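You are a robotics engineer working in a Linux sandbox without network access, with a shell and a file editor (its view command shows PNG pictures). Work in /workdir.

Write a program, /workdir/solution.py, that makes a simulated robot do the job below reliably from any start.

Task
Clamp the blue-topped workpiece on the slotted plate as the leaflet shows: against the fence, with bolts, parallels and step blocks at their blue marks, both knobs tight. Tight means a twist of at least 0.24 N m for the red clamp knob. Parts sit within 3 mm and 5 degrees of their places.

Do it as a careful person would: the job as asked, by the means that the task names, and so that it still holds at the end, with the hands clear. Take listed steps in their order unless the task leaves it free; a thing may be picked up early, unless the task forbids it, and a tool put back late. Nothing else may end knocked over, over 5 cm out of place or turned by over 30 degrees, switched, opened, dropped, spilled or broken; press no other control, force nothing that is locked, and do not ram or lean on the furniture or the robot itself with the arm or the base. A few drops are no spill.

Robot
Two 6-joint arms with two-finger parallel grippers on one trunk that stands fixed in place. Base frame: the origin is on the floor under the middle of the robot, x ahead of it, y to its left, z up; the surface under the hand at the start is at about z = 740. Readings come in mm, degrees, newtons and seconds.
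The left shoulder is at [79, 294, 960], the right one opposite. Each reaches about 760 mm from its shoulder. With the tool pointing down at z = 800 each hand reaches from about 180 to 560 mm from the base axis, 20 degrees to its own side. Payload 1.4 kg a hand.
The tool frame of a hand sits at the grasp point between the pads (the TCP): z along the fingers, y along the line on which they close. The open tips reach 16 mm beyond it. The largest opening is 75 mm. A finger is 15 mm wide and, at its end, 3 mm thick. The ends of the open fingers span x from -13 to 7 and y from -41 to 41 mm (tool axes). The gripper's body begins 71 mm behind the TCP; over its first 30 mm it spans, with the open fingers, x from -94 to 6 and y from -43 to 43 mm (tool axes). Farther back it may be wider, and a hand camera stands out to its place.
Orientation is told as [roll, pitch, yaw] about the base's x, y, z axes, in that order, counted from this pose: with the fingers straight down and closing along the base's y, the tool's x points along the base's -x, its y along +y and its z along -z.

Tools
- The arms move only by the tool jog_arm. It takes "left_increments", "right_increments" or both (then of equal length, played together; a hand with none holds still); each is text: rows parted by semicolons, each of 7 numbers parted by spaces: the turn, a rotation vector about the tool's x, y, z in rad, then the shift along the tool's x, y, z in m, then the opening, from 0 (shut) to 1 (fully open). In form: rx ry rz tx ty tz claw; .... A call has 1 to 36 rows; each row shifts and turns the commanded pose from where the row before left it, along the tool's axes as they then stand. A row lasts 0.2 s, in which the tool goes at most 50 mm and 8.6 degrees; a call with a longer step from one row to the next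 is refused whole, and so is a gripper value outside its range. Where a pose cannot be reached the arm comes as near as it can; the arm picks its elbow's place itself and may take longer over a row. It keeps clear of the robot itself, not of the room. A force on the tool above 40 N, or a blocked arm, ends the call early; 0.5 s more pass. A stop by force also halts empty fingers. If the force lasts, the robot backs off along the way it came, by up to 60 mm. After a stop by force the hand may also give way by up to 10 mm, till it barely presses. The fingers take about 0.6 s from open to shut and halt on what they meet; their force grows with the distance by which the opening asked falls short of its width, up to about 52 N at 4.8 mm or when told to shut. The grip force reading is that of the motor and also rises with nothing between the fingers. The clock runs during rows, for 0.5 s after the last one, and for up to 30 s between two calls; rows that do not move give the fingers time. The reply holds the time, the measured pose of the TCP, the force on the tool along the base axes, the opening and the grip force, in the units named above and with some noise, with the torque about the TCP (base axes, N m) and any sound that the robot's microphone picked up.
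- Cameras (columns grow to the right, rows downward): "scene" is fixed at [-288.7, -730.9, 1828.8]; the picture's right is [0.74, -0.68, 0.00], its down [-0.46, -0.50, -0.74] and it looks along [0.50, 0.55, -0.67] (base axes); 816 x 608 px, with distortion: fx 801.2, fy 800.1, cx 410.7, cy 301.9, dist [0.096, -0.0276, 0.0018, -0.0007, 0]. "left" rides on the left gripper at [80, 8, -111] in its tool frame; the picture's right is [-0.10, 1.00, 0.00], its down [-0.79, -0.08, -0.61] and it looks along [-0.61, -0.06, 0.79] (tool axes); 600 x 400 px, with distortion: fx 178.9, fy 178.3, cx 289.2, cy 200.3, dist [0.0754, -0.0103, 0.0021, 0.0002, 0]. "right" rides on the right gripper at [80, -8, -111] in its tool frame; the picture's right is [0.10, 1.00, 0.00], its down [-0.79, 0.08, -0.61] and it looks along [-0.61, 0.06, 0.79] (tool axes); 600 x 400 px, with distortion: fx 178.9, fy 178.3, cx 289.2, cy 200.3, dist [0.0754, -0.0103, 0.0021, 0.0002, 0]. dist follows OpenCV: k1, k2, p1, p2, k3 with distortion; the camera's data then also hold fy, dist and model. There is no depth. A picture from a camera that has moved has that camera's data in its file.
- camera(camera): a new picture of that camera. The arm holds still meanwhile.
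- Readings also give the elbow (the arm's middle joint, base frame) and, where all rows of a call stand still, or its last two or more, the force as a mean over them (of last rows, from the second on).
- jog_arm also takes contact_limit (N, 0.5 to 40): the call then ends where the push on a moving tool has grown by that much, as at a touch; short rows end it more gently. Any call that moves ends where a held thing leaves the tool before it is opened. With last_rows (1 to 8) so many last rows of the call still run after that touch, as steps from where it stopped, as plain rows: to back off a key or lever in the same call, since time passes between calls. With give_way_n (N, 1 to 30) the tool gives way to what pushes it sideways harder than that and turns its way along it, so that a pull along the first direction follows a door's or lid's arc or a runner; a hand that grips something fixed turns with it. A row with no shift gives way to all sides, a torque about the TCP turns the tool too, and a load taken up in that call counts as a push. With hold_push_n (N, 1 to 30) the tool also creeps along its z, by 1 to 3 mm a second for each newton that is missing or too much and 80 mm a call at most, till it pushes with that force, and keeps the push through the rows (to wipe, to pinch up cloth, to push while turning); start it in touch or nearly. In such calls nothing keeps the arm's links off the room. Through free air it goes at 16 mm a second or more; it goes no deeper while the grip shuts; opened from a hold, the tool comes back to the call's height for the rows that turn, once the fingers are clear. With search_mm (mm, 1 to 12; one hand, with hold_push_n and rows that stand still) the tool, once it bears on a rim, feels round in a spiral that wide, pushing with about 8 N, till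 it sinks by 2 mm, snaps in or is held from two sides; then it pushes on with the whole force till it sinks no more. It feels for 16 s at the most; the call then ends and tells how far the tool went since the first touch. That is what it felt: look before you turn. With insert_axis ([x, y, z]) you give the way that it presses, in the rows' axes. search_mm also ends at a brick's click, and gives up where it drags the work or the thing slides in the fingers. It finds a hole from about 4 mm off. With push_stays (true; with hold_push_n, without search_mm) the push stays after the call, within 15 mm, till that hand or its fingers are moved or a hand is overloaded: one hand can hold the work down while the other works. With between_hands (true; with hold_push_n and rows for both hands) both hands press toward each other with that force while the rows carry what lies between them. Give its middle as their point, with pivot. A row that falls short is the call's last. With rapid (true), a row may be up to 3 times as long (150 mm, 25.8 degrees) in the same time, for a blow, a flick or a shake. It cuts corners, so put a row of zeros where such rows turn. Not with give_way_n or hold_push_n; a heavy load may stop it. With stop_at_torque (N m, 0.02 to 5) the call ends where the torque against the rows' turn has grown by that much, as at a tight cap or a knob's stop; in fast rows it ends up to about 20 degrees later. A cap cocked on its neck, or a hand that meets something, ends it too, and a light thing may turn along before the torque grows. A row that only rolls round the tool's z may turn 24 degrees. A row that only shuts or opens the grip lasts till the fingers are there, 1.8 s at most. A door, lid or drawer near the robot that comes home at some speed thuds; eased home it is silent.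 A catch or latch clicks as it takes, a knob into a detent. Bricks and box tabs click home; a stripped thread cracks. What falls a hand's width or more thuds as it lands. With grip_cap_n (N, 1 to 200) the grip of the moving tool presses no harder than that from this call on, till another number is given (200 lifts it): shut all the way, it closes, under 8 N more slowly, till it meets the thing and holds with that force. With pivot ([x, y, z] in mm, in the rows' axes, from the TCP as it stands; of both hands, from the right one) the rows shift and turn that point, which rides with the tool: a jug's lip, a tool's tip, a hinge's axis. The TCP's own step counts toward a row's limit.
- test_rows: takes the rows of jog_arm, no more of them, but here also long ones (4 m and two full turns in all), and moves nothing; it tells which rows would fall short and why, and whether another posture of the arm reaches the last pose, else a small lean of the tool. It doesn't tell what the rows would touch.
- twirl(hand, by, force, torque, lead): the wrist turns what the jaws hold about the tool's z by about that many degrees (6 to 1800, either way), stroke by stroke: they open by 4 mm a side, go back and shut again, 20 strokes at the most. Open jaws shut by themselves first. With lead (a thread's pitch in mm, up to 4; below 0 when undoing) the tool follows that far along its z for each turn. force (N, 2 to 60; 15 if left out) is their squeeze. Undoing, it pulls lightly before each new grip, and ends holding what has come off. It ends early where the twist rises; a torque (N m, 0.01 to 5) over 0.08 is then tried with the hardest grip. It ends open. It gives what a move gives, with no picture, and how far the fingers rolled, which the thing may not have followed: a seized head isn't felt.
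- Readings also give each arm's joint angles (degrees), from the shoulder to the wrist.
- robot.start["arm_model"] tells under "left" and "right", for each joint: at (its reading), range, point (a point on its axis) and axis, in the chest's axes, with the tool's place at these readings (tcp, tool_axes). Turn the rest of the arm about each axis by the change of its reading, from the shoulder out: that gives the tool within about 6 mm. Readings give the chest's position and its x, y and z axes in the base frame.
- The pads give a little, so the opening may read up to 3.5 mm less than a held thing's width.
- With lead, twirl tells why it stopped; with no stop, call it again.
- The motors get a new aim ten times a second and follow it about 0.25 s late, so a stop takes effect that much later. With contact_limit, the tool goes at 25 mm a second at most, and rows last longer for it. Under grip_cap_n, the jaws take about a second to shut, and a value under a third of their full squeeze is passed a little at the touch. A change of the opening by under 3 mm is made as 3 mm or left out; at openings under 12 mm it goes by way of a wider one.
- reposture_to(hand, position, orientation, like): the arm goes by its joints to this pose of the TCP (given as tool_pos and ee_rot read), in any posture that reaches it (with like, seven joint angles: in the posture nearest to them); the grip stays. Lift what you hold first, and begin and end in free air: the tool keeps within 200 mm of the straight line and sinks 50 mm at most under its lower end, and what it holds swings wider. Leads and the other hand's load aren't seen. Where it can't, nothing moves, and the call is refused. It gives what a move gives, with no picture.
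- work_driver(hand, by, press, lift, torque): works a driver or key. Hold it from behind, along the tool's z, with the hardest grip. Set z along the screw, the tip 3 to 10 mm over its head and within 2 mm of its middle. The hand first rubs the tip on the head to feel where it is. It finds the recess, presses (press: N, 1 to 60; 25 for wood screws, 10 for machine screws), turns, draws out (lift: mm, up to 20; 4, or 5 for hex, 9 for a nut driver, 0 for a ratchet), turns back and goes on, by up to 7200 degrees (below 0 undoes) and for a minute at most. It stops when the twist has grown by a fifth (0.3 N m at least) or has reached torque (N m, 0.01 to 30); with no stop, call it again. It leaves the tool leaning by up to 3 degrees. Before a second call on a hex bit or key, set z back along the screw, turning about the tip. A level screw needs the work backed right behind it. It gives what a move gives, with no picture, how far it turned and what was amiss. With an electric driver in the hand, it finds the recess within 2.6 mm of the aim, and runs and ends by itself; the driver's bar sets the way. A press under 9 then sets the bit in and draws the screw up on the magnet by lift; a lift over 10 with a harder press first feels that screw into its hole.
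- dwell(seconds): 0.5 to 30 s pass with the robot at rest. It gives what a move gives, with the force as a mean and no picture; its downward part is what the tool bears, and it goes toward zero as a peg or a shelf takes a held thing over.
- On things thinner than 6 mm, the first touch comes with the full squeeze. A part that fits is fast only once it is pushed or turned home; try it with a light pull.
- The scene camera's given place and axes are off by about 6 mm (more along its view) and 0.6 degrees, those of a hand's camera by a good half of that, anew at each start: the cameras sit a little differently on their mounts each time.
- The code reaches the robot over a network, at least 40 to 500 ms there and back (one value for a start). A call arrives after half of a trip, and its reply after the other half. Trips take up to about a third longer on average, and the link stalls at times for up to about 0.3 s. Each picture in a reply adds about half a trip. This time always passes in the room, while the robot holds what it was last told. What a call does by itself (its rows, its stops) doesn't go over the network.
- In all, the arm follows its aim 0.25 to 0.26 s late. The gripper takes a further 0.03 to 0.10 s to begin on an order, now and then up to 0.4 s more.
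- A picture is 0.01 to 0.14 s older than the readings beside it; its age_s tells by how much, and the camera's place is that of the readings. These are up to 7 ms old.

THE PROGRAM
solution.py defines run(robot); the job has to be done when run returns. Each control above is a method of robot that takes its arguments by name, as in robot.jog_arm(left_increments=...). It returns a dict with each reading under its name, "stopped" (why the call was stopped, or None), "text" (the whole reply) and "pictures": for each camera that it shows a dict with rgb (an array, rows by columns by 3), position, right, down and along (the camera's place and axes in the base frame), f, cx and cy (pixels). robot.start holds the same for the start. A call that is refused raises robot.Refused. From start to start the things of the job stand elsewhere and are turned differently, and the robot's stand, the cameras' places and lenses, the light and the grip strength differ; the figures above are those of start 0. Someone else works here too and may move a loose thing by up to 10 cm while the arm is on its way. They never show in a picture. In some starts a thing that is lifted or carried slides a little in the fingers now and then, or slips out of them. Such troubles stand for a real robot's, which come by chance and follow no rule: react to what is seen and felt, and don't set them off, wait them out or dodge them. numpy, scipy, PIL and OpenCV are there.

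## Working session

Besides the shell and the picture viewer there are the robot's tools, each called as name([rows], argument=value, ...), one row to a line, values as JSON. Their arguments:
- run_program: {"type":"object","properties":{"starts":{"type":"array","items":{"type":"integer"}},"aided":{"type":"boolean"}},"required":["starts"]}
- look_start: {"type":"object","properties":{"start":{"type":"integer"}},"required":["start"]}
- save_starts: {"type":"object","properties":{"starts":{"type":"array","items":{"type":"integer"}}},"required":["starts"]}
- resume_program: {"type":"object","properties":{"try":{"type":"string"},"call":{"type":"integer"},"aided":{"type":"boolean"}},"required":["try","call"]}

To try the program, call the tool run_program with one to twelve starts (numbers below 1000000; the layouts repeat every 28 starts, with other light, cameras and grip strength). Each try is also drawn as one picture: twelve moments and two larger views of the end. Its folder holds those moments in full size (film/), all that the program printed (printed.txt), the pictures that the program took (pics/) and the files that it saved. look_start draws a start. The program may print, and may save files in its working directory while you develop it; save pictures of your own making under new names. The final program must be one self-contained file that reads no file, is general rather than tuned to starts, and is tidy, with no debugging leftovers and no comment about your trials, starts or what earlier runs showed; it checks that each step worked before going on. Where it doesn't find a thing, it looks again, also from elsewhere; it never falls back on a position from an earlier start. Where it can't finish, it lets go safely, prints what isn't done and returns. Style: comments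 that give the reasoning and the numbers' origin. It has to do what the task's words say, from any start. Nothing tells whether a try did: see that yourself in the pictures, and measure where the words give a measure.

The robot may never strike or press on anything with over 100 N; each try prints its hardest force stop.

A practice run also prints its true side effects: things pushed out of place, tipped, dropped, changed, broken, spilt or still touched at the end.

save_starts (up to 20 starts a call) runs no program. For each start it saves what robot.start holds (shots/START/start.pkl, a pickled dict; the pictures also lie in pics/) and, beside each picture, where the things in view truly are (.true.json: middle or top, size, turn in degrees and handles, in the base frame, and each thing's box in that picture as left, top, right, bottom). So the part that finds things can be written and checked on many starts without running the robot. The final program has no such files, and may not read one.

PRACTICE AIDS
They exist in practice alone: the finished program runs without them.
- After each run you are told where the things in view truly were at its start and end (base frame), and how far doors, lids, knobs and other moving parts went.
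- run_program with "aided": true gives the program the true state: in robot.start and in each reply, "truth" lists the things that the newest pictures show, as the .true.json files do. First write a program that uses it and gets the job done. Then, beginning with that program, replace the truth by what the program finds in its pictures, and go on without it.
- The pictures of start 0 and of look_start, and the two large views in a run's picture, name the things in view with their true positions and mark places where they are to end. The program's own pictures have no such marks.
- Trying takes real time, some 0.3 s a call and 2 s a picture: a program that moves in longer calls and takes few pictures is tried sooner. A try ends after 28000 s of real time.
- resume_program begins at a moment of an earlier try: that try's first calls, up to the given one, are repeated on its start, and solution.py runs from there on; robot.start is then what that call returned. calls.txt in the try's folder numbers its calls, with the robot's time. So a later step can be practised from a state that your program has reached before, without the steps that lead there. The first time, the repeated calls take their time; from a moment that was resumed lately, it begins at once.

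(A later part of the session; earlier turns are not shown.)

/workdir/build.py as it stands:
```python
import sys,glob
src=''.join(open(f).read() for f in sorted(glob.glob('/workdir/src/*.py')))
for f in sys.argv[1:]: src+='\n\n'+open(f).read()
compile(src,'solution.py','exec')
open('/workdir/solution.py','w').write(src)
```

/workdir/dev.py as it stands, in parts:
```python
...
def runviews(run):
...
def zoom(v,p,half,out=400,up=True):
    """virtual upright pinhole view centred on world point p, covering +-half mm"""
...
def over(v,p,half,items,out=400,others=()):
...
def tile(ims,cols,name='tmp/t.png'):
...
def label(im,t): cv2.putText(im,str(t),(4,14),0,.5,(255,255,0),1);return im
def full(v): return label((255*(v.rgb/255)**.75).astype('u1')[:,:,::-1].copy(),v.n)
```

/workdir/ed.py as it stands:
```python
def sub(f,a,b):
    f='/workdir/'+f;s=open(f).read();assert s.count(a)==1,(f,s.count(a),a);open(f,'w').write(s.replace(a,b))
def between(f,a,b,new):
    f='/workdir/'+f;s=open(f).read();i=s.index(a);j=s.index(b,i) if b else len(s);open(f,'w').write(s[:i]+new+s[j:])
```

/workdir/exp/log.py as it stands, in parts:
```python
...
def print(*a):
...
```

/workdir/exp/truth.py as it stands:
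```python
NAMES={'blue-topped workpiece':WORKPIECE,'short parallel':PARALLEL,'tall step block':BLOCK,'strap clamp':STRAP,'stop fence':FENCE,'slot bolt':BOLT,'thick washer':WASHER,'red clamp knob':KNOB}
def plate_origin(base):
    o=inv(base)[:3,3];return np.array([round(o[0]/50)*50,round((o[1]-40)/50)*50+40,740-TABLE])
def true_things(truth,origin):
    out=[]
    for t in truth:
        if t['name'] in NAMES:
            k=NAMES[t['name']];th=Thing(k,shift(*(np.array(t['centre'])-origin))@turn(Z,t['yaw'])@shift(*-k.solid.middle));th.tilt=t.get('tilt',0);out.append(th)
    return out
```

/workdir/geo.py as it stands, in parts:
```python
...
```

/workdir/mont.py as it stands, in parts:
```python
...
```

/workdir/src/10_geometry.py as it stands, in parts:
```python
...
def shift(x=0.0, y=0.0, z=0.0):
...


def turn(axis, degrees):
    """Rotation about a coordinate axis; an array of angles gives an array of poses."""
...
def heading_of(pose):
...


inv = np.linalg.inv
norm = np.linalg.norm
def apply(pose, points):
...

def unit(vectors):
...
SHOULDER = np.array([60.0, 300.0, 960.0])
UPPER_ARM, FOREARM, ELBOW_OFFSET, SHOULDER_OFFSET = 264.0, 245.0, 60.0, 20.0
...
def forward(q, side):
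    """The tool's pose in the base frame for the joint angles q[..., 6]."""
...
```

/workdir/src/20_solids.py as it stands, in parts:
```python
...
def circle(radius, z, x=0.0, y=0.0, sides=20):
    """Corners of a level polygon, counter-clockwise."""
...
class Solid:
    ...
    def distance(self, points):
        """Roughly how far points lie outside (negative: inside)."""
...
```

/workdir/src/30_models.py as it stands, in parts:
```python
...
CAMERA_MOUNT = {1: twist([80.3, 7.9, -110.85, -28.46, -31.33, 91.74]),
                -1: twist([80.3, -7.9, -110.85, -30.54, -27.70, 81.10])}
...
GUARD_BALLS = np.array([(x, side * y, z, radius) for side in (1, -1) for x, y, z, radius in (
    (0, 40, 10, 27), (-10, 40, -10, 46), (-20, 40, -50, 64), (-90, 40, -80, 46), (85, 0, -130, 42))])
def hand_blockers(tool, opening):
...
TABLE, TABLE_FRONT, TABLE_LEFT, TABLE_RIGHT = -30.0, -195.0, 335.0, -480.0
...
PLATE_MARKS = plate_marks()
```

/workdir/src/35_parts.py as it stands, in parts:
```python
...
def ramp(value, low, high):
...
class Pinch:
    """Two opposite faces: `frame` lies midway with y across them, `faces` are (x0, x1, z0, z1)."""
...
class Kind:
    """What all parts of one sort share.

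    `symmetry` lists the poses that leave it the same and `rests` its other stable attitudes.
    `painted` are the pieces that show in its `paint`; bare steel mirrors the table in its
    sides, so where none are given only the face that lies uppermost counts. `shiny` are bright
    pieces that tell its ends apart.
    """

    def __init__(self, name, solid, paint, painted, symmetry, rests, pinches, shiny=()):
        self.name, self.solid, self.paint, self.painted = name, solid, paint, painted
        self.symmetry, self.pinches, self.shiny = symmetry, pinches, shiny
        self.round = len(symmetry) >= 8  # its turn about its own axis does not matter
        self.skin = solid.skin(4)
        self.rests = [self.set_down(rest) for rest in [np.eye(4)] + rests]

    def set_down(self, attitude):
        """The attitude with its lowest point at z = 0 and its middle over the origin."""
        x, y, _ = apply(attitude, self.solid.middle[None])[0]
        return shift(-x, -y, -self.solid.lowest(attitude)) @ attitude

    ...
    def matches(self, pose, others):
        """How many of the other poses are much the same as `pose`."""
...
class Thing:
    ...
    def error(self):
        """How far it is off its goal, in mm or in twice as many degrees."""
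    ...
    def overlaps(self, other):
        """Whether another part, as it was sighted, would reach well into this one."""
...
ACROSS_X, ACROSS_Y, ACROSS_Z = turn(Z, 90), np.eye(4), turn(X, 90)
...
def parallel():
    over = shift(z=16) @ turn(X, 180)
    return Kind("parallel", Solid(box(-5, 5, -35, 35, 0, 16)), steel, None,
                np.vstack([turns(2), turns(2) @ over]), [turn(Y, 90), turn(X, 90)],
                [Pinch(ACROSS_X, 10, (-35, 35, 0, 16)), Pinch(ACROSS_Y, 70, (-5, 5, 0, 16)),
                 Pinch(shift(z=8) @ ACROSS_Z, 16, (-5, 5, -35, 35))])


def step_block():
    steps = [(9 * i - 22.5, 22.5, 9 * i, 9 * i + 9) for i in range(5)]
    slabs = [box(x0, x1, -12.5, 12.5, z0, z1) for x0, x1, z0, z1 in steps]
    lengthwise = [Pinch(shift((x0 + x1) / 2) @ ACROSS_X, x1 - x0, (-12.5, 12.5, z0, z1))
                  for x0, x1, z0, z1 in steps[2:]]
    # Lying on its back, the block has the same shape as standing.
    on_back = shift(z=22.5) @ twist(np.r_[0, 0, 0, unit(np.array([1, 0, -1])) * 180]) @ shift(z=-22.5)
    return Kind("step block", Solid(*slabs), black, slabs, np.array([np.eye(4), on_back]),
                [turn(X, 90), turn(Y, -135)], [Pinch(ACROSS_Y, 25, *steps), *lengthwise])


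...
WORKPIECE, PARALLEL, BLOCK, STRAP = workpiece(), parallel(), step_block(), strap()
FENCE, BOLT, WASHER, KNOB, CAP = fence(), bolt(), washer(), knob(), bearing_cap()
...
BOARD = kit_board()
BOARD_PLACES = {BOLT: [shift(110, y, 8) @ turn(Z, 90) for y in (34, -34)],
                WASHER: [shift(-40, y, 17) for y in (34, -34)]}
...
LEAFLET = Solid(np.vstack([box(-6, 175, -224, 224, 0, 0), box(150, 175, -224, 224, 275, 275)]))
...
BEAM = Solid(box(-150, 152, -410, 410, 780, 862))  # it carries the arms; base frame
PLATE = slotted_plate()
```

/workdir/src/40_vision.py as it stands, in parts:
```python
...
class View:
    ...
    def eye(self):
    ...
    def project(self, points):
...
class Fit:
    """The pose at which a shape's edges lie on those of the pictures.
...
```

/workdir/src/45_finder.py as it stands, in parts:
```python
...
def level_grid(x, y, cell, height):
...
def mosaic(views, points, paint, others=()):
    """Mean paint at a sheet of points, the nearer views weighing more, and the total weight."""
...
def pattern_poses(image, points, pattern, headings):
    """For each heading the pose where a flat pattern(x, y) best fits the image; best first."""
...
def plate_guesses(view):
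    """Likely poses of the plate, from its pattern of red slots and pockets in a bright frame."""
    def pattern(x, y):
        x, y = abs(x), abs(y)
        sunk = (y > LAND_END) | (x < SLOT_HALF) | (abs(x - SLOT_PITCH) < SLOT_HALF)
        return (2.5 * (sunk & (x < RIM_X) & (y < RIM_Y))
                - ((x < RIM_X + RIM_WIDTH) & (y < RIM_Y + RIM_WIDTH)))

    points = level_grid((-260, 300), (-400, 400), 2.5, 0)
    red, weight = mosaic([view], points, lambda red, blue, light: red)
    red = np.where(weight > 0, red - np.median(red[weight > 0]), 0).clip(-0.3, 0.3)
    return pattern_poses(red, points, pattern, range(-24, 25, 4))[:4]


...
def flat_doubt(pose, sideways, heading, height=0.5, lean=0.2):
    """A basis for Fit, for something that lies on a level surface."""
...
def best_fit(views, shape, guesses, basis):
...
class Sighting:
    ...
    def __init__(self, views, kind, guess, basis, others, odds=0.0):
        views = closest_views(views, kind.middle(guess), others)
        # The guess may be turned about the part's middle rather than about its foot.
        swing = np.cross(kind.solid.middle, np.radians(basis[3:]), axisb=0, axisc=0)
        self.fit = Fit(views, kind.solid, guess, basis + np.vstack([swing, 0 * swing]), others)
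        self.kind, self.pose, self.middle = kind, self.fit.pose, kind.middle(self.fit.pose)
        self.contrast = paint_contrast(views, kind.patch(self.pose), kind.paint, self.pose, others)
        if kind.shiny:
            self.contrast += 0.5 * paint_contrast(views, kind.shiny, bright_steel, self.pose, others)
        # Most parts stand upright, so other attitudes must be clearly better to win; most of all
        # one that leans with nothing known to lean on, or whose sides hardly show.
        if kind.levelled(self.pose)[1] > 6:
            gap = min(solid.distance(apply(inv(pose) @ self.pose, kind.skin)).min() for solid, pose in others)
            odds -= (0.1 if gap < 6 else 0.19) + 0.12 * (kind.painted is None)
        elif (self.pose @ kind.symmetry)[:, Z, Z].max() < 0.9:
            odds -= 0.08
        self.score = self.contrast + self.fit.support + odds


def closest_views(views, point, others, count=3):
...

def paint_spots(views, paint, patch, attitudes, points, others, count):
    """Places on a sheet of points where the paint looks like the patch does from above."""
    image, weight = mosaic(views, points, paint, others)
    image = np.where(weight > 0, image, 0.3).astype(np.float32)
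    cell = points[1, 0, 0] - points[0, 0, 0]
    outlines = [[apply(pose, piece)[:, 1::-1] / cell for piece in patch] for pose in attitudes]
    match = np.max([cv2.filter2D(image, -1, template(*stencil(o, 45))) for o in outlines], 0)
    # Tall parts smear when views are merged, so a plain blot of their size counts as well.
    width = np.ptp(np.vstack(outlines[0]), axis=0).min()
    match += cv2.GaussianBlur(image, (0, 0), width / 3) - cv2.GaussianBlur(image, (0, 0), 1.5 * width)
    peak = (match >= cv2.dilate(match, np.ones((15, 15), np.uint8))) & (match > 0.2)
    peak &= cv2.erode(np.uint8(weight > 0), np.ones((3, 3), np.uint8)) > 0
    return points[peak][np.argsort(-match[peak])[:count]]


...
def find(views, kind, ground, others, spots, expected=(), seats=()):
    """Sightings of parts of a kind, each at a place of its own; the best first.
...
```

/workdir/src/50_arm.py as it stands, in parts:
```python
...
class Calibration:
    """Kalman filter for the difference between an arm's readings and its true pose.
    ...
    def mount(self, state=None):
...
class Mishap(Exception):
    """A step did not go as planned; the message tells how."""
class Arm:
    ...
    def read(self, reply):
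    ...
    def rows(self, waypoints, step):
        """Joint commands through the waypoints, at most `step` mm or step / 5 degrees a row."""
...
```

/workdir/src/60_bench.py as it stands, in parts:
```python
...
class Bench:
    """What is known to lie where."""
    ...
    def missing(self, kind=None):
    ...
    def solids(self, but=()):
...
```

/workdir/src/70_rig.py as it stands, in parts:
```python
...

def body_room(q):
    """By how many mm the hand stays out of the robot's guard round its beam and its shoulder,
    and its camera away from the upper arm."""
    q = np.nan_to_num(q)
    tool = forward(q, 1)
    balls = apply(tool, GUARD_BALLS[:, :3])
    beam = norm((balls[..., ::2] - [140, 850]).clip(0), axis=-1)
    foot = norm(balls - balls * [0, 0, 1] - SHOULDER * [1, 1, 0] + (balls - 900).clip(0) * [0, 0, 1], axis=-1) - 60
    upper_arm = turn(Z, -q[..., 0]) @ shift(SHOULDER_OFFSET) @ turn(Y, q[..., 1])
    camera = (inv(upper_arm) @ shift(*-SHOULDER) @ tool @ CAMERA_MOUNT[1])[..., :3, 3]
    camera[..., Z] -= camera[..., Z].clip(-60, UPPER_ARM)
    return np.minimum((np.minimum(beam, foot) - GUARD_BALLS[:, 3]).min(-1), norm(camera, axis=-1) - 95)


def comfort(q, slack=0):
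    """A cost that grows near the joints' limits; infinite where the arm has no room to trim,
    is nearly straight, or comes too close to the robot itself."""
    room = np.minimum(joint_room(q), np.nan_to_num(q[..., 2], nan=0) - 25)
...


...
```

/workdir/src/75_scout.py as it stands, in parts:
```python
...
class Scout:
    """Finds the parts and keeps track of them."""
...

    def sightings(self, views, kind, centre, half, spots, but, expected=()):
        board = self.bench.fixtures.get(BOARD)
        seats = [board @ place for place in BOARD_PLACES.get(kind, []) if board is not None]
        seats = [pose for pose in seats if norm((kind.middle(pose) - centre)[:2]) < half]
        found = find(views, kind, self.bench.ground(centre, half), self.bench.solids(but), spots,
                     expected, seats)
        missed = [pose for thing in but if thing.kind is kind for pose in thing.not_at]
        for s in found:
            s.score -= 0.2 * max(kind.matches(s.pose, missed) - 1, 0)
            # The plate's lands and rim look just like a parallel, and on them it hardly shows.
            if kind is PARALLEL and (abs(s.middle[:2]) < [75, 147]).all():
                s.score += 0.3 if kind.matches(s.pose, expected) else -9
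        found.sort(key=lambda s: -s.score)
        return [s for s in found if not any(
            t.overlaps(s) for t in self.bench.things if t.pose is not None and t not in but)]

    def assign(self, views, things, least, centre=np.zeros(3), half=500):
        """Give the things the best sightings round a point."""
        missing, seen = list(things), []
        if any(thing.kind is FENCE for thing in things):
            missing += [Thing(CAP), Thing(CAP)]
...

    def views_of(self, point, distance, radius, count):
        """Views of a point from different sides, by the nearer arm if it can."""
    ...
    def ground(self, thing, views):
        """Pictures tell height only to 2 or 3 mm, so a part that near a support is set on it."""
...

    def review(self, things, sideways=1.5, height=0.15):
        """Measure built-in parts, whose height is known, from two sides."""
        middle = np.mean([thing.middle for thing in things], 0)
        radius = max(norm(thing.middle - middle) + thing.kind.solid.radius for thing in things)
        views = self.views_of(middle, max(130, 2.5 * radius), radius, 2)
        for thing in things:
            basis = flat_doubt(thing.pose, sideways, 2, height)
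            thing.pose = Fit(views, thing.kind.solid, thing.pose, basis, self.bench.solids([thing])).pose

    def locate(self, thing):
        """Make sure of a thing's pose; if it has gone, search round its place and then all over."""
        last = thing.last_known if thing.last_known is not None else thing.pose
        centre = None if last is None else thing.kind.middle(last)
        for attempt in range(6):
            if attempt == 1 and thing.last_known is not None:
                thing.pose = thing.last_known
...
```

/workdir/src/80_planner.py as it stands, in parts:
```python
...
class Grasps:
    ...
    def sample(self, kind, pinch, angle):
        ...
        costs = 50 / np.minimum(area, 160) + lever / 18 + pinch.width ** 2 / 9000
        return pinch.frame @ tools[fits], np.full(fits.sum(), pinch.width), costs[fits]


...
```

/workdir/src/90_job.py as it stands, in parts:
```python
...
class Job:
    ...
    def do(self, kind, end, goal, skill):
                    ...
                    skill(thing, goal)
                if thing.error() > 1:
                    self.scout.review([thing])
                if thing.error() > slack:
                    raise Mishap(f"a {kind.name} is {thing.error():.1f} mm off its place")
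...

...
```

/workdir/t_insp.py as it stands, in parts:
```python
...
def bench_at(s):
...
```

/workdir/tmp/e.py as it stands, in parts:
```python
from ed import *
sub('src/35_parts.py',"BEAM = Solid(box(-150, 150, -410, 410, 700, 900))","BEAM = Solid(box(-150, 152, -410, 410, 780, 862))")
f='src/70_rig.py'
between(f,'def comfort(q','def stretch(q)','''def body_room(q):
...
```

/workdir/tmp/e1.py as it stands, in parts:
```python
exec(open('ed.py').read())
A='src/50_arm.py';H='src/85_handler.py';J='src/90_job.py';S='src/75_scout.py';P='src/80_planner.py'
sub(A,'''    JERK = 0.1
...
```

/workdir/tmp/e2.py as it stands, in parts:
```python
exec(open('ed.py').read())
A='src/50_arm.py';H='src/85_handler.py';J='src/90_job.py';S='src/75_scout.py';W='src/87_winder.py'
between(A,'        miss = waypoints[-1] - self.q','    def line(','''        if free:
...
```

```bash
cd /workdir && export OMP_NUM_THREADS=1 && python - <<'E'
from ed import *
between('src/70_rig.py','def body_room(q):','def comfort(','''def body_room(q):
    """By how many mm the hand stays out of the robot's guard round its beam and its shoulder,
    and its camera away from the upper arm."""
    tool = forward(q, 1)
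    balls = apply(tool, GUARD_BALLS[:, :3])
    beam = norm((balls[..., ::2] - [140, 850]).clip(0), axis=-1)
    post = norm((balls - SHOULDER + [0, 0, 60]).clip([-np.inf, -np.inf, 0]), axis=-1) - 60
    upper_arm = shift(*SHOULDER) @ turn(Z, -q[..., 0]) @ shift(SHOULDER_OFFSET) @ turn(Y, q[..., 1])
    camera = (inv(upper_arm) @ tool @ CAMERA_MOUNT[1])[..., :3, 3]
    camera[..., Z] -= camera[..., Z].clip(-60, UPPER_ARM)
    return np.minimum((np.minimum(beam, post) - GUARD_BALLS[:, 3]).min(-1), norm(camera, axis=-1) - 95)


''')
sub('src/35_parts.py','''    pieces that tell its ends apart.
    """

    def __init__(self, name, solid, paint, painted, symmetry, rests, pinches, shiny=()):
        self.name, self.solid, self.paint, self.painted = name, solid, paint, painted
        self.symmetry, self.pinches, self.shiny = symmetry, pinches, shiny
''','''    pieces that tell its ends apart. `faces`, if given, are the only directions from which it
    shows enough edges to be measured.
    """

    def __init__(self, name, solid, paint, painted, symmetry, rests, pinches, shiny=(), faces=None):
        self.name, self.solid, self.paint, self.painted = name, solid, paint, painted
        self.symmetry, self.pinches, self.shiny, self.faces = symmetry, pinches, shiny, faces
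''')
sub('src/35_parts.py','''[Pinch(ACROSS_Y, 25, *steps), *lengthwise])''','''[Pinch(ACROSS_Y, 25, *steps), *lengthwise],
                faces=unit(np.array([(-1, 0, 1), (0, 1, 0), (0, -1, 0)])))''')
sub('src/80_planner.py','''        return pinch.frame @ tools[fits], np.full(fits.sum(), pinch.width), costs[fits]
''','''        tools = pinch.frame @ tools
        if kind.faces is not None:
            sight = unit((tools @ CAMERA_MOUNT[1])[:, :3, 3] - kind.solid.middle)
            costs += 1.5 * ramp((sight @ kind.faces.T).max(1), 0.4, 0.2)
        return tools[fits], np.full(fits.sum(), pinch.width), costs[fits]
''')
between('src/75_scout.py','    def review(self','    def locate(','''    def review(self, things, sideways=1.5, height=0.15):
        """Measure built-in parts, whose height is known, from two sides; returns whether they
        all show as they should."""
        middle = np.mean([thing.middle for thing in things], 0)
        radius = max(norm(thing.middle - middle) + thing.kind.solid.radius for thing in things)
        views, sound = self.views_of(middle, max(130, 2.5 * radius), radius, 2), True
        for thing in things:
            near, far = (Fit(views, thing.kind.solid, thing.pose, flat_doubt(thing.pose, doubt, 2, height),
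                             self.bench.solids([thing])) for doubt in (sideways, 4.5))
            fit = far if far.merit > 1.2 * near.merit else near
            thing.pose = fit.pose
            sound &= fit.support > 0.3 or fit.count < 30  # a true fit has 0.4 to 0.8
        return sound

''')
sub('src/90_job.py','''                if thing.error() > 1:
                    self.scout.review([thing])
''','''                if kind is not KNOB and not self.scout.review([thing]):
                    raise Mishap(f"a {kind.name} does not show in its place")
''')
sub('src/45_finder.py','''def paint_spots(''','''def crowding(views, kind, pose, others):
    """The share of the table round a part that is covered by unknown things."""
    reach = kind.solid.radius + 14
    points = level_grid((-reach, reach), (-reach, reach), 3, TABLE) + kind.middle(pose) * [1, 1, 0]
    gap = norm(points[:, :, None, :2] - apply(pose, kind.skin)[::3, :2], axis=-1).min(-1)
    covered, weight = mosaic(views, points, not_table, [*others, (kind.solid, pose)])
    ring = (gap > 5) & (gap < 14) & (weight > 0)
    return covered[ring].sum() / (ring.sum() + 10)


def paint_spots(''')
E
grep -n "self.score" -B8 src/45_finder.py | head -30
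cat > t_crowd.py <<'E'
from t_insp import *
for run in sys.argv[1:]:
  L,get=runviews(run);o=plate_origin(L['snaps'][-1]['base'])
  txt=open(f'runs/{run}/dbg.txt').read()
  n0=int(re.search(r'sightings bolt \[\d+, \d+, (\d+)\]',txt).group(1))
  views=[get(s['n']) for s in L['snaps'] if s['n']<=n0 and s['brown'].any()]
  T=true_things({(t['name'],tuple(t['centre'])):t for s in L['snaps'] if s['n']<=n0 for t in s['truth'] or []}.values(),o)
  b=bench_at(L['snaps'][-1]);sc=Scout(types.SimpleNamespace(bench=b));b.fixtures[BEAM]=L['snaps'][-1]['base']
  for t in b.things: t.pose=None
  for k in Bench.PARTS:
    S=sc.sightings(views,k,np.zeros(3),500,11,b.things);out=[]
    for s in S:
        d=min([norm(t.middle-s.middle) for t in T if t.kind is k]+[99])
        if s.score>.75 or d<12: out.append('%s%.2f c%.2f'%('*' if d<12 else '(%d,%d)'%tuple(s.middle[:2]),s.score,crowding(closest_views(views,s.middle,b.solids()),k,s.pose,b.solids())))
    print(run[9:],'%-6s'%k.name[:6],' | '.join(out[:6]))
E
(python t_crowd.py 033_start4 033_start24 033_start6 > tmp/a.txt & python t_crowd.py 033_start2 033_start26 032_start25 > tmp/b.txt; wait); cat tmp/a.txt tmp/b.txt | sort -k2,2 -s
```

```text
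163-            self.contrast += 0.5 * paint_contrast(views, kind.shiny, bright_steel, self.pose, others)
164-        # Most parts stand upright, so other attitudes must be clearly better to win; most of all
165-        # one that leans with nothing known to lean on, or whose sides hardly show.
166-        if kind.levelled(self.pose)[1] > 6:
167-            gap = min(solid.distance(apply(inv(pose) @ self.pose, kind.skin)).min() for solid, pose in others)
168-            odds -= (0.1 if gap < 6 else 0.19) + 0.12 * (kind.painted is None)
169-        elif (self.pose @ kind.symmetry)[:, Z, Z].max() < 0.9:
170-            odds -= 0.08
171:        self.score = self.contrast + self.fit.support + odds
4 bolt   *1.79 c0.00 | *1.47 c0.00 | (151,287)0.82 c0.17
24 bolt   *1.59 c0.00 | *1.58 c0.00
6 bolt   *1.56 c0.00 | *1.54 c0.00 | (156,-254)0.77 c0.10
2 bolt   *1.74 c0.00 | *1.66 c0.00
26 bolt   *1.84 c0.00 | *1.65 c0.00
25 bolt   *1.33 c0.00 | *1.17 c0.00
4 fence  *1.43 c0.03 | (-87,-392)1.00 c0.08 | (22,-393)0.90 c0.07
24 fence  *1.21 c0.06 | (24,-395)0.75 c0.05
6 fence  *1.47 c0.00 | (26,-396)0.75 c0.08
2 fence  *1.29 c0.01 | (-70,-394)0.97 c0.16
26 fence  *1.34 c0.10 | (-71,-405)0.78 c0.06 | (25,-405)0.75 c0.00
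25 fence  *1.31 c0.04
4 knob   *1.41 c0.05 | *1.22 c0.03
24 knob   *1.27 c0.16 | *1.06 c0.05
6 knob   *1.20 c0.09 | *1.20 c0.04 | (126,-490)1.02 c0.49
2 knob   *1.42 c0.00 | *1.28 c0.06
26 knob   *1.13 c0.03 | *1.12 c0.10
25 knob   *1.16 c0.04 | *1.11 c0.04
4 parall *1.56 c0.05 | (108,-486)1.30 c0.66 | (163,-488)1.23 c0.52 | (131,-490)1.23 c0.67 | *0.93 c0.01 | (177,-495)0.91 c0.61
24 parall *1.30 c0.01 | *1.27 c0.04 | (167,50)0.86 c0.00 | (165,24)0.85 c0.00 | (170,76)0.80 c0.00
6 parall *1.20 c0.04 | (195,-419)1.17 c0.06 | *1.08 c0.04 | (143,-490)0.89 c0.48
2 parall *1.37 c0.01 | (116,-496)1.33 c0.52 | *1.20 c0.01 | (209,175)0.83 c0.00
26 parall *1.41 c0.01 | *1.06 c0.04 | (193,212)0.92 c0.00 | (182,-160)0.80 c0.00
25 parall *1.45 c0.03 | *1.16 c0.20 | (197,117)0.78 c0.00
4 step b *1.47 c0.01 | *1.43 c0.05 | (309,281)0.97 c0.13 | (143,253)0.88 c0.04 | (112,175)0.88 c0.04 | (87,-475)0.81 c0.19
24 step b *1.59 c0.01 | *1.40 c0.02 | (259,276)1.26 c0.06 | (-16,329)0.97 c0.36 | (270,278)0.89 c0.17 | (108,268)0.88 c0.06
6 step b *1.38 c0.00 | *1.15 c0.00 | (133,135)0.80 c0.00 | (232,274)0.77 c0.01
2 step b *1.62 c0.03 | *1.35 c0.01 | (34,190)1.11 c0.04 | (116,276)0.99 c0.02 | (110,270)0.93 c0.03 | (197,285)0.93 c0.02
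26 step b *1.41 c0.02 | *1.30 c0.00 | (157,300)0.94 c0.01 | (45,250)0.84 c0.01 | (124,119)0.82 c0.02 | (-199,306)0.81 c0.23
25 step b *1.49 c0.02 | *1.46 c0.05 | (150,-3)0.99 c0.05 | (82,289)0.87 c0.03 | (156,225)0.84 c0.07
4 strap  *1.49 c0.00 | *1.36 c0.05 | (314,281)0.91 c0.05
24 strap  *1.48 c0.40 | *1.40 c0.01 | (254,277)0.90 c0.04 | (-39,149)0.83 c0.00
6 strap  *1.30 c0.01 | *1.21 c0.33
2 strap  *1.46 c0.02 | *1.29 c0.01 | (-33,136)0.96 c0.00
26 strap  *1.61 c0.02 | *1.50 c0.01
25 strap  *1.39 c0.01 | *1.14 c0.03 | (128,9)0.77 c0.07
4 washer *1.62 c0.00 | *1.51 c0.00 | (128,-484)0.79 c0.90
24 washer *1.54 c0.00 | *1.46 c0.00
6 washer *1.64 c0.00 | *1.51 c0.00
2 washer *1.58 c0.00 | *1.53 c0.00
26 washer *1.46 c0.00 | *1.43 c0.00
25 washer *1.40 c0.00 | *1.26 c0.00
4 workpi *1.54 c0.02
24 workpi *1.62 c0.05
6 workpi *1.29 c0.07
2 workpi *1.65 c0.05
26 workpi *1.45 c0.03
25 workpi *1.37 c0.05
```

```bash
cd /workdir && export OMP_NUM_THREADS=1 && python - <<'E'
from dev import *
ims=[]
for run,p in (('033_start6',(195,-419,-22)),('033_start24',(167,50,-22)),('033_start26',(193,212,-22)),('033_start24',(259,276,-10))):
    L,get=runviews(run);V=[get(s['n']) for s in L['snaps'] if s['n']<=26 and s['brown'].any()];p=np.array(p,float)
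    for v in closest_views(V,p,[(PLATE,np.eye(4))],2): ims.append(label(zoom(v,p,110,360)[0],v.n))
tile(ims,4)
E
```

```text
(no output)
```

View /workdir/tmp/t.png

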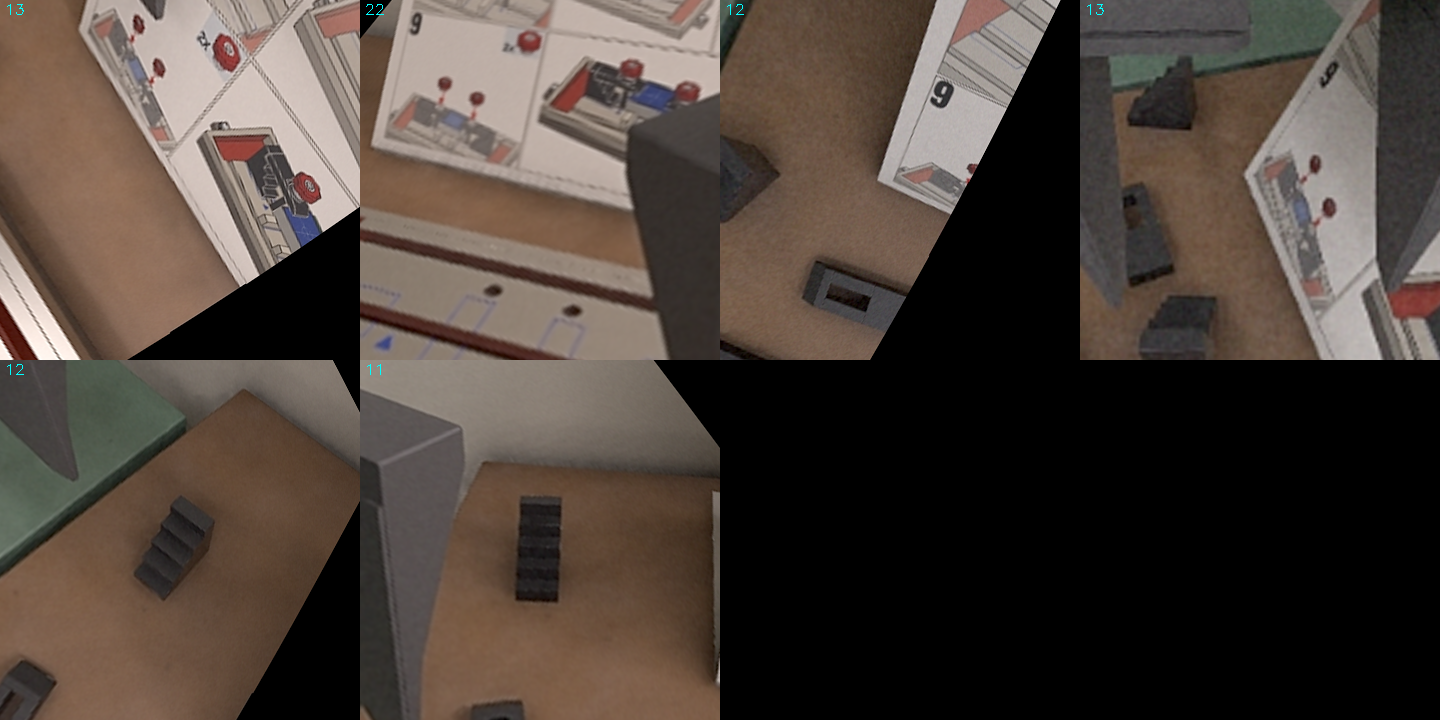

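```bash
cd /workdir && export OMP_NUM_THREADS=1 && python - <<'E'
from ed import *
between('src/75_scout.py','    def sightings(self','    def assign(','''    def sightings(self, views, kind, centre, half, spots, but, expected=()):
        """Sightings round a point, scored also by where they lie; `but` are the things sought."""
        fixtures, others = self.bench.fixtures, self.bench.solids(but)
        seats = [fixtures[BOARD] @ place for place in BOARD_PLACES.get(kind, []) if BOARD in fixtures]
        seats = [pose for pose in seats if norm((kind.middle(pose) - centre)[:2]) < half]
        found = find(views, kind, self.bench.ground(centre, half), others, spots, expected, seats)
        missed = [pose for thing in but if thing.kind is kind for pose in thing.not_at]
        for s in found:
            s.score -= 0.2 * max(kind.matches(s.pose, missed) - 1, 0)
            # A piece of something bigger can look like a part; so can the leaflet's margin.
            s.score -= 0.8 * ramp(crowding(s.views, kind, s.pose, others), 0.25, 0.65)
            s.score -= 0.5 * (LEAFLET.distance(apply(inv(fixtures[LEAFLET]), s.middle[None]))[0] < 3)
            # The plate's lands and rim look just like a parallel, and on them it hardly shows.
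            if kind is PARALLEL and (abs(s.middle[:2]) < [75, 147]).all():
                s.score += 0.3 if kind.matches(s.pose, expected) else -9
        found.sort(key=lambda s: -s.score)
        return [s for s in found if not any(
            t.overlaps(s) for t in self.bench.things if t.pose is not None and t not in but)]

''')
sub('src/45_finder.py','''        views = closest_views(views, kind.middle(guess), others)
        # The guess''','''        self.views = views = closest_views(views, kind.middle(guess), others)
        # The guess''')
sub('src/45_finder.py','''    return covered[ring].sum() / (ring.sum() + 10)
''','''    return (covered[ring].sum() + 5) / (ring.sum() + 25)
''')
E
cat > t_crowd.py <<'E'
from t_insp import *
for run in sys.argv[1:]:
  L,get=runviews(run);o=plate_origin(L['snaps'][-1]['base'])
  txt=open(f'runs/{run}/dbg.txt').read()
  n0=int(re.search(r'sightings bolt \[\d+, \d+, (\d+)\]',txt).group(1))
  views=[get(s['n']) for s in L['snaps'] if s['n']<=n0 and s['brown'].any()]
  T=true_things({(t['name'],tuple(t['centre'])):t for s in L['snaps'] if s['n']<=n0 for t in s['truth'] or []}.values(),o)
  b=bench_at(L['snaps'][-1]);sc=Scout(types.SimpleNamespace(bench=b));b.fixtures[BEAM]=L['snaps'][-1]['base']
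  for t in b.things: t.pose=None
  t0=time.time();S=sc.sightings(views,PARALLEL,np.zeros(3),500,11,b.things);out=[]
  for s in S:
        d=min([norm(t.middle-s.middle) for t in T if t.kind is PARALLEL]+[99])
        if s.score>.6 or d<12: out.append('%s%.2f'%('*' if d<12 else '(%d,%d,%d)'%tuple(s.middle),s.score))
  sc.assign(views,b.missing(BOLT),.9);sc.assign(views,b.missing(),1.1);sc.assign(views,b.missing(),.65)
  print(run,'%.0fs'%(time.time()-t0),' '.join(out),[(t.kind.name[:4],e) for t in b.things for e in [None if t.pose is None else int(min([norm(u.middle-t.middle) for u in T if u.kind is t.kind]+[999]))] if e is None or e>5],flush=True)
E
(python t_crowd.py 033_start4 033_start24 033_start6 033_start16 033_start21 > tmp/a.txt & python t_crowd.py 033_start2 033_start26 032_start25 032_start3 033_start20 > tmp/b.txt; wait); cat tmp/a.txt tmp/b.txt
```

```text
033_start4 24s *1.56 *0.93 (80,302,5)0.76 (163,-488,-23)0.73 (60,-452,4)0.71 (13,-433,4)0.63 []
033_start24 26s *1.30 *1.27 []
033_start6 30s *1.20 (195,-419,-22)1.17 *1.08 (-46,165,1)0.64 []
033_start16 26s *1.52 *1.38 (47,-425,4)0.65 []
033_start21 24s *1.50 *1.18 []
033_start2 24s *1.37 *1.20 (116,-496,-17)0.84 (195,125,-24)0.72 []
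033_start26 27s *1.41 *1.06 (193,212,5)0.92 []
032_start25 25s *1.45 *1.16 (47,-422,14)0.73 (198,-80,3)0.62 (60,-424,5)0.60 [('para', 10)]
032_start3 27s *1.38 *1.33 (190,-224,8)0.81 []
033_start20 25s *1.27 *1.20 (54,190,5)0.71 []
```

```bash
cd /workdir && export OMP_NUM_THREADS=1 && python - <<'E'
from t_insp import *
run='033_start6'
L,get=runviews(run);views=[get(s['n']) for s in L['snaps'] if s['n']<=27 and s['brown'].any()]
b=bench_at(L['snaps'][-1]);sc=Scout(types.SimpleNamespace(bench=b))
for t in b.things: t.pose=None
S=sc.sightings(views,PARALLEL,np.zeros(3),500,11,b.things);ims=[]
for s in S[:3]:
    print(s.middle,s.score,s.contrast,s.fit.support,s.fit.count,[(v.n,int(norm(v.eye-s.middle))) for v in s.views])
    for v in s.views[:2]: ims.append(label(over(v,s.middle,80,[(PARALLEL.solid,s.pose)],300),v.n))
tile(ims,6)
E
```

```text
[-48.87 210.03 -21.74] 1.2001876351331082 0.8321927 0.3679949161504117 235 [(16, 253), (18, 330), (17, 216)]
[ 84.14 250.94 -22.57] 1.0795600666938359 0.75282496 0.3267351045547062 288 [(17, 236), (18, 257), (19, 304)]
[-46.09 165.01   1.64] 0.6385241384340349 0.61430454 0.10421959589253094 174 [(16, 237), (18, 331)]
```

View /workdir/tmp/t.png

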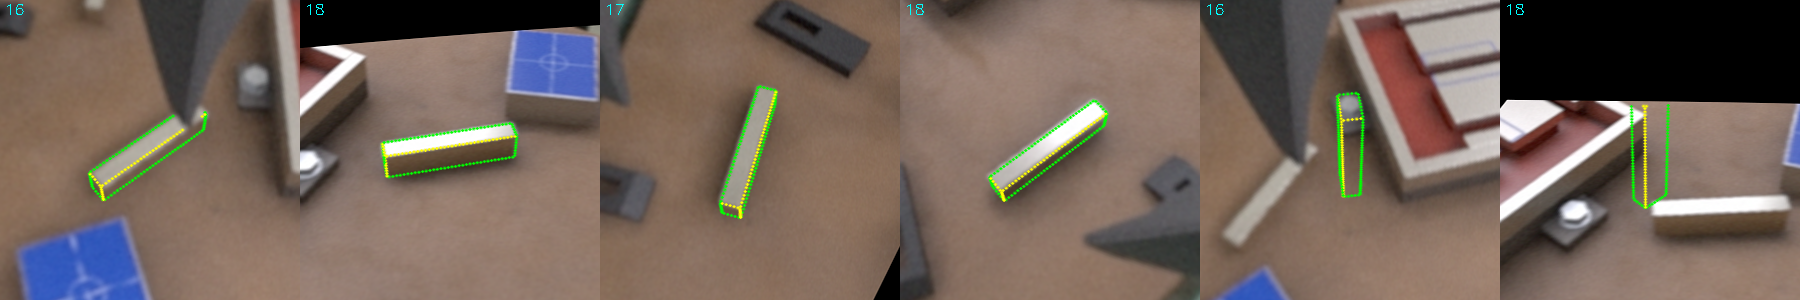

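```bash
cd /workdir && export OMP_NUM_THREADS=1 && python - <<'E'
from ed import *
sub('src/35_parts.py',"[turn(Y, 90), turn(X, 90)],\n                [Pinch(ACROSS_X, 10","[turn(Y, 90)],\n                [Pinch(ACROSS_X, 10")
from t_insp import *
run='033_start6'
txt=open(f'runs/{run}/dbg.txt').read()
n0=int(re.search(r'sightings bolt \[\d+, \d+, (\d+)\]',txt).group(1));print(n0)
L,get=runviews(run);views=[get(s['n']) for s in L['snaps'] if s['n']<=n0 and s['brown'].any()]
b=bench_at(L['snaps'][-1]);sc=Scout(types.SimpleNamespace(bench=b))
for t in b.things: t.pose=None
S=sc.sightings(views,PARALLEL,np.zeros(3),500,11,b.things);ims=[]
for s in S[1:2]:
    print(s.middle,s.score,s.contrast,s.fit.support,s.fit.count,[(v.n,int(norm(v.eye-s.middle))) for v in s.views])
    for v in s.views[:3]: ims.append(label(over(v,s.middle,100,[(PARALLEL.solid,s.pose)],300),v.n))
tile(ims,3)
E
head -30 runs/033_start6/dbg.txt | cut -c1-120
```

```text
32
[ 195.33 -419.54  -22.05] 1.1731829338093243 0.6125182 0.5606647424717388 96 [(32, 402)]
     grip 25.0 -> 25.2
     grip 75.0 -> 75.0
    snap 3 l t=9 plate n=1069 s=0.06 UNLOCKED
     grip 25.0 -> 25.0
     grip 75.0 -> 75.0
    snap 6 l t=15 plate n=1022 s=0.06 UNLOCKED
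     grip 25.0 -> 25.2
     grip 75.0 -> 75.0
    snap 9 l t=21 plate n=946 s=0.65 [ 65.6 -72.9  13.4  -2.5  -1.5  -1.2]
    snap 10 l t=25 plate n=968 s=0.71 [ 5.4 -0.5 -3.1 -0.  -0.1  0. ]
    snap 11 l t=28 plate n=899 s=0.73 [ 0.5 -2.   2.2 -0.3  0.1  0.1]
    snap 12 l t=31 plate n=771 s=0.70 [-0.3 -1.5 -0.2 -0.2  0.1 -0.1]
    snap 13 l t=36 plate n=878 s=0.77 [ 1.9 -0.6 -0.1  0.1  0.   0.1]
    snap 14 l t=40 plate n=925 s=0.75 [ 1.1 -1.8  0.8 -0.   0.1  0.1]
    snap 15 l t=44 plate n=818 s=0.69 [-1.5 -1.5 -1.1 -0.3  0.2 -0. ]
    snap 16 l t=48 plate n=646 s=0.71 [ 0.4  1.4 -0.2  0.2 -0.1  0.1]
    snap 17 l t=51 plate n=0 s=0.00 UNLOCKED
    snap 18 l t=55 plate n=167 s=0.82 [ 0.7  1.6 -0.6  0.2 -0.2  0. ]
    snap 19 l t=59 plate n=547 s=0.79 [ 0.9 -1.6  2.7 -0.3 -0.2 -0.1]
     grip 25.0 -> 24.8
     grip 75.0 -> 74.8
    snap 22 r t=71 plate n=810 s=0.85 [ 70.3 -45.8   3.9   0.9  -1.9   2. ]
    snap 23 r t=74 plate n=927 s=0.91 [ 2.4 -4.  -1.6 -0.3  0.1 -0.1]
    snap 24 r t=77 plate n=1007 s=0.93 [ 1.2 -0.1  0.7  0.  -0.1 -0.2]
    snap 25 r t=80 plate n=763 s=0.95 [-0.5 -0.1 -0.6 -0.1  0.1 -0. ]
    snap 26 r t=85 plate n=893 s=0.92 [ 0.9 -0.3 -0.2  0.1  0.  -0.1]
    snap 27 r t=89 plate n=915 s=0.91 [ 0.4  0.9  0.7  0.1  0.  -0.1]
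    snap 28 r t=93 plate n=901 s=0.93 [ 0.1 -0.2 -0.7 -0.1  0.  -0. ]
    snap 29 r t=96 plate n=386 s=0.94 [-0.8 -1.9 -2.9 -0.4  0.1  0.1]
    snap 30 r t=99 plate n=23 s=0.99 UNLOCKED
```

View /workdir/tmp/t.png

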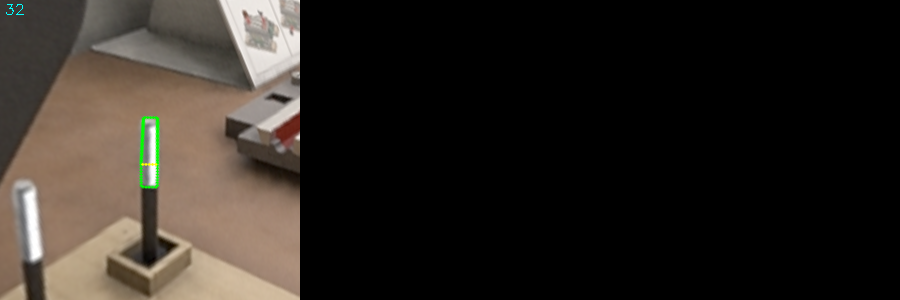

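```bash
cd /workdir && export OMP_NUM_THREADS=1 && for d in runs/0[23]*_start*; do [ -f $d/dbg.txt ] && echo -n "$d $(awk '/sightings/{exit} /snap/ && /UNLOCKED/ && $6!="n=0"{split($6,a,"=");if(a[2]>400) printf "%s%s ", $2,$3}' $d/dbg.txt); "; done | tr ';' '\n' | awk 'NF>1'; python - <<'E'
from t_insp import *
L,get=runviews('033_start6');ims=[]
for n in (3,6,9):
    v=get(n);G=plate_guesses(v);print(n,[P.round() for P in (np.r_[g[:2,3],heading_of(g)] for g in G)])
    im=full(v)
    for g,c in zip(G[:1],[(0,255,0)]):
        for x in v.project(apply(g,PLATE_MARKS.rows[:,:3])): cv2.circle(im,tuple(int(a) for a in x),1,c,-1)
    ims.append(im)
tile(ims,3)
E
```

```text
 runs/025_start12 3l 6l 
 runs/026_start12 3l 6l 
 runs/026_start18 3l 6l 
 runs/026_start25 3l 6l 
 runs/027_start25 3l 6l 
 runs/027_start6 3l 6l 
 runs/032_start25 3l 6l 
 runs/033_start21 3l 6l 
 runs/033_start6 3l 6l 
3 [array([-75., 350.,   0.]), array([-25., 328., -24.]), array([-100.,  340.,   12.]), array([-105.,  332.,   16.])]
6 [array([-110.,  322.,   12.]), array([-115.,  318.,   16.]), array([-85., 330.,   0.]), array([-102.,  325.,    8.])]
9 [array([0., 0., 0.]), array([-2., -2., -4.]), array([2., 2., 4.]), array([-8., -2., -8.])]
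```

View /workdir/tmp/t.png

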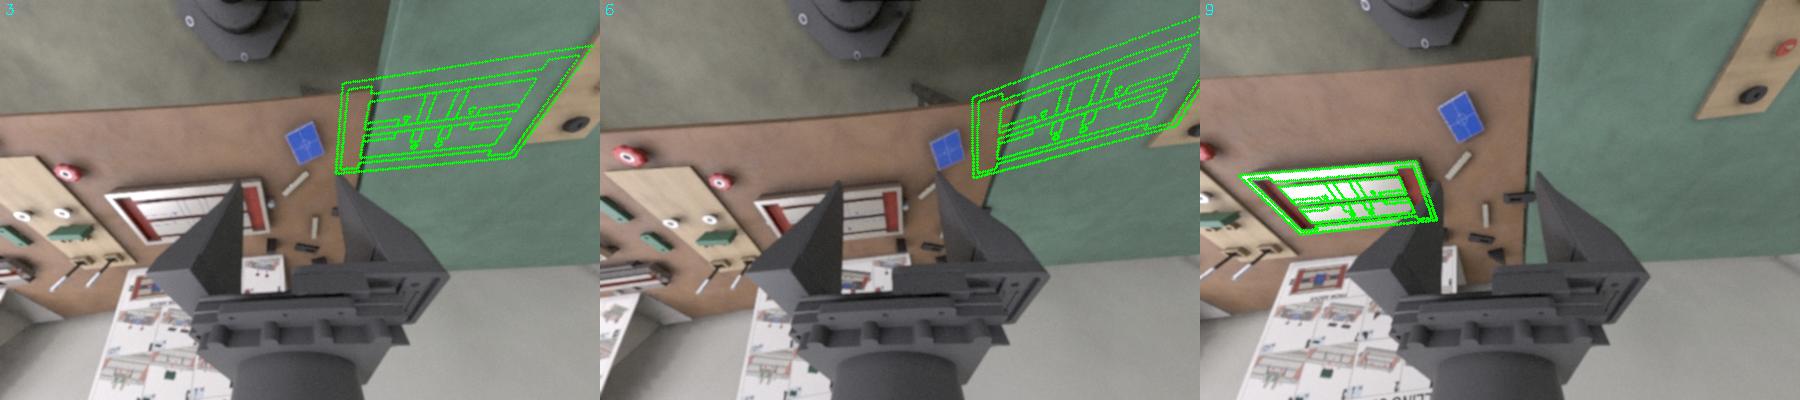

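```bash
cd /workdir && export OMP_NUM_THREADS=1 && python - <<'E'
from ed import *
sub('src/45_finder.py','''    red, weight = mosaic([view], points, lambda red, blue, light: red)
    red = np.where(weight > 0, red - np.median(red[weight > 0]), 0).clip(-0.3, 0.3)
    return pattern_poses(red, points, pattern, range(-24, 25, 4))[:4]''','''    vivid, weight = mosaic([view], points, lambda red, blue, light: abs(red))
    vivid = np.where(weight > 0, vivid - np.median(vivid[weight > 0]), 0).clip(-0.3, 0.3)
    return pattern_poses(vivid, points, pattern, range(-24, 25, 4))[:4]''')
from t_insp import *
for d in sorted(glob.glob('runs/02[5-9]*_start*')+glob.glob('runs/03[0-3]*_start*')):
    run=d[5:]
    try: L,get=runviews(run)
    except Exception: continue
    if not L['snaps'] or L['snaps'][0]['n']!=3: continue
    out=[];prev=0
    for s in L['snaps'][:22]:
        if s['n']-prev==3:
            v=get(s['n']);v.brown=0
            # start from the uncalibrated pose
            m=Calibration(1 if s['name']=='left' else -1);v.pose=m.tool(s['q'],s['play'])@m.mount();v.blockers=hand_blockers(m.tool(s['q'],s['play']),75)
            loose=np.diag([6,6,10,3,3,2.]);f=best_fit([v],PLATE_MARKS,plate_guesses(v),loose);f=Fit([v],PLATE_MARKS,f.pose,loose)
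            out.append('%s%.2f%s'%(s['name'][0],f.support,'' if s['locked'] else '!'))
        prev=s['n']
    print(run,*out,end=' | ')
E
```

```text
025_start12 l0.76! l0.77! l0.73 r0.86 | 025_start16 l0.86 r0.78 | 025_start3 l0.79 r0.65 | 025_start7 l0.83 r0.89 | 026_start12 l0.77! l0.77! l0.73 r0.87 | 026_start16 l0.86 r0.79 | 026_start18 l0.73! l0.75! l0.75 r0.69 | 026_start23 l0.84 r0.88 | 026_start25 l0.79! l0.81! l0.78 r0.74 | 026_start3 l0.79 r0.65 | 026_start7 l0.82 r0.90 | 026_start9 l0.78 r0.81 | 027_start19 l0.68 r0.83 | 027_start20 l0.72 r0.93 | 027_start24 l0.90 r0.88 | 027_start25 l0.80! l0.80! l0.78 r0.74 | 027_start3 l0.78 r0.65 | 027_start6 l0.63! l0.68! l0.64 r0.84 | 032_start25 l0.81! l0.80! l0.78 r0.74 | 032_start3 l0.78 r0.65 | 033_start16 l0.86 r0.79 | 033_start2 l0.89 r0.85 | 033_start20 l0.72 r0.94 | 033_start21 l0.84! l0.85! l0.81 r0.84 | 033_start24 l0.90 r0.88 | 033_start26 l0.92 r0.94 | 033_start4 l0.93 r0.88 | 033_start6 l0.63! l0.68! l0.64 r0.85 | 
```

```bash
cd /workdir && python build.py exp/truth.py exp/log.py && python -c "import ast;ast.parse(open('solution.py').read())"
```

```text
(no output)
```

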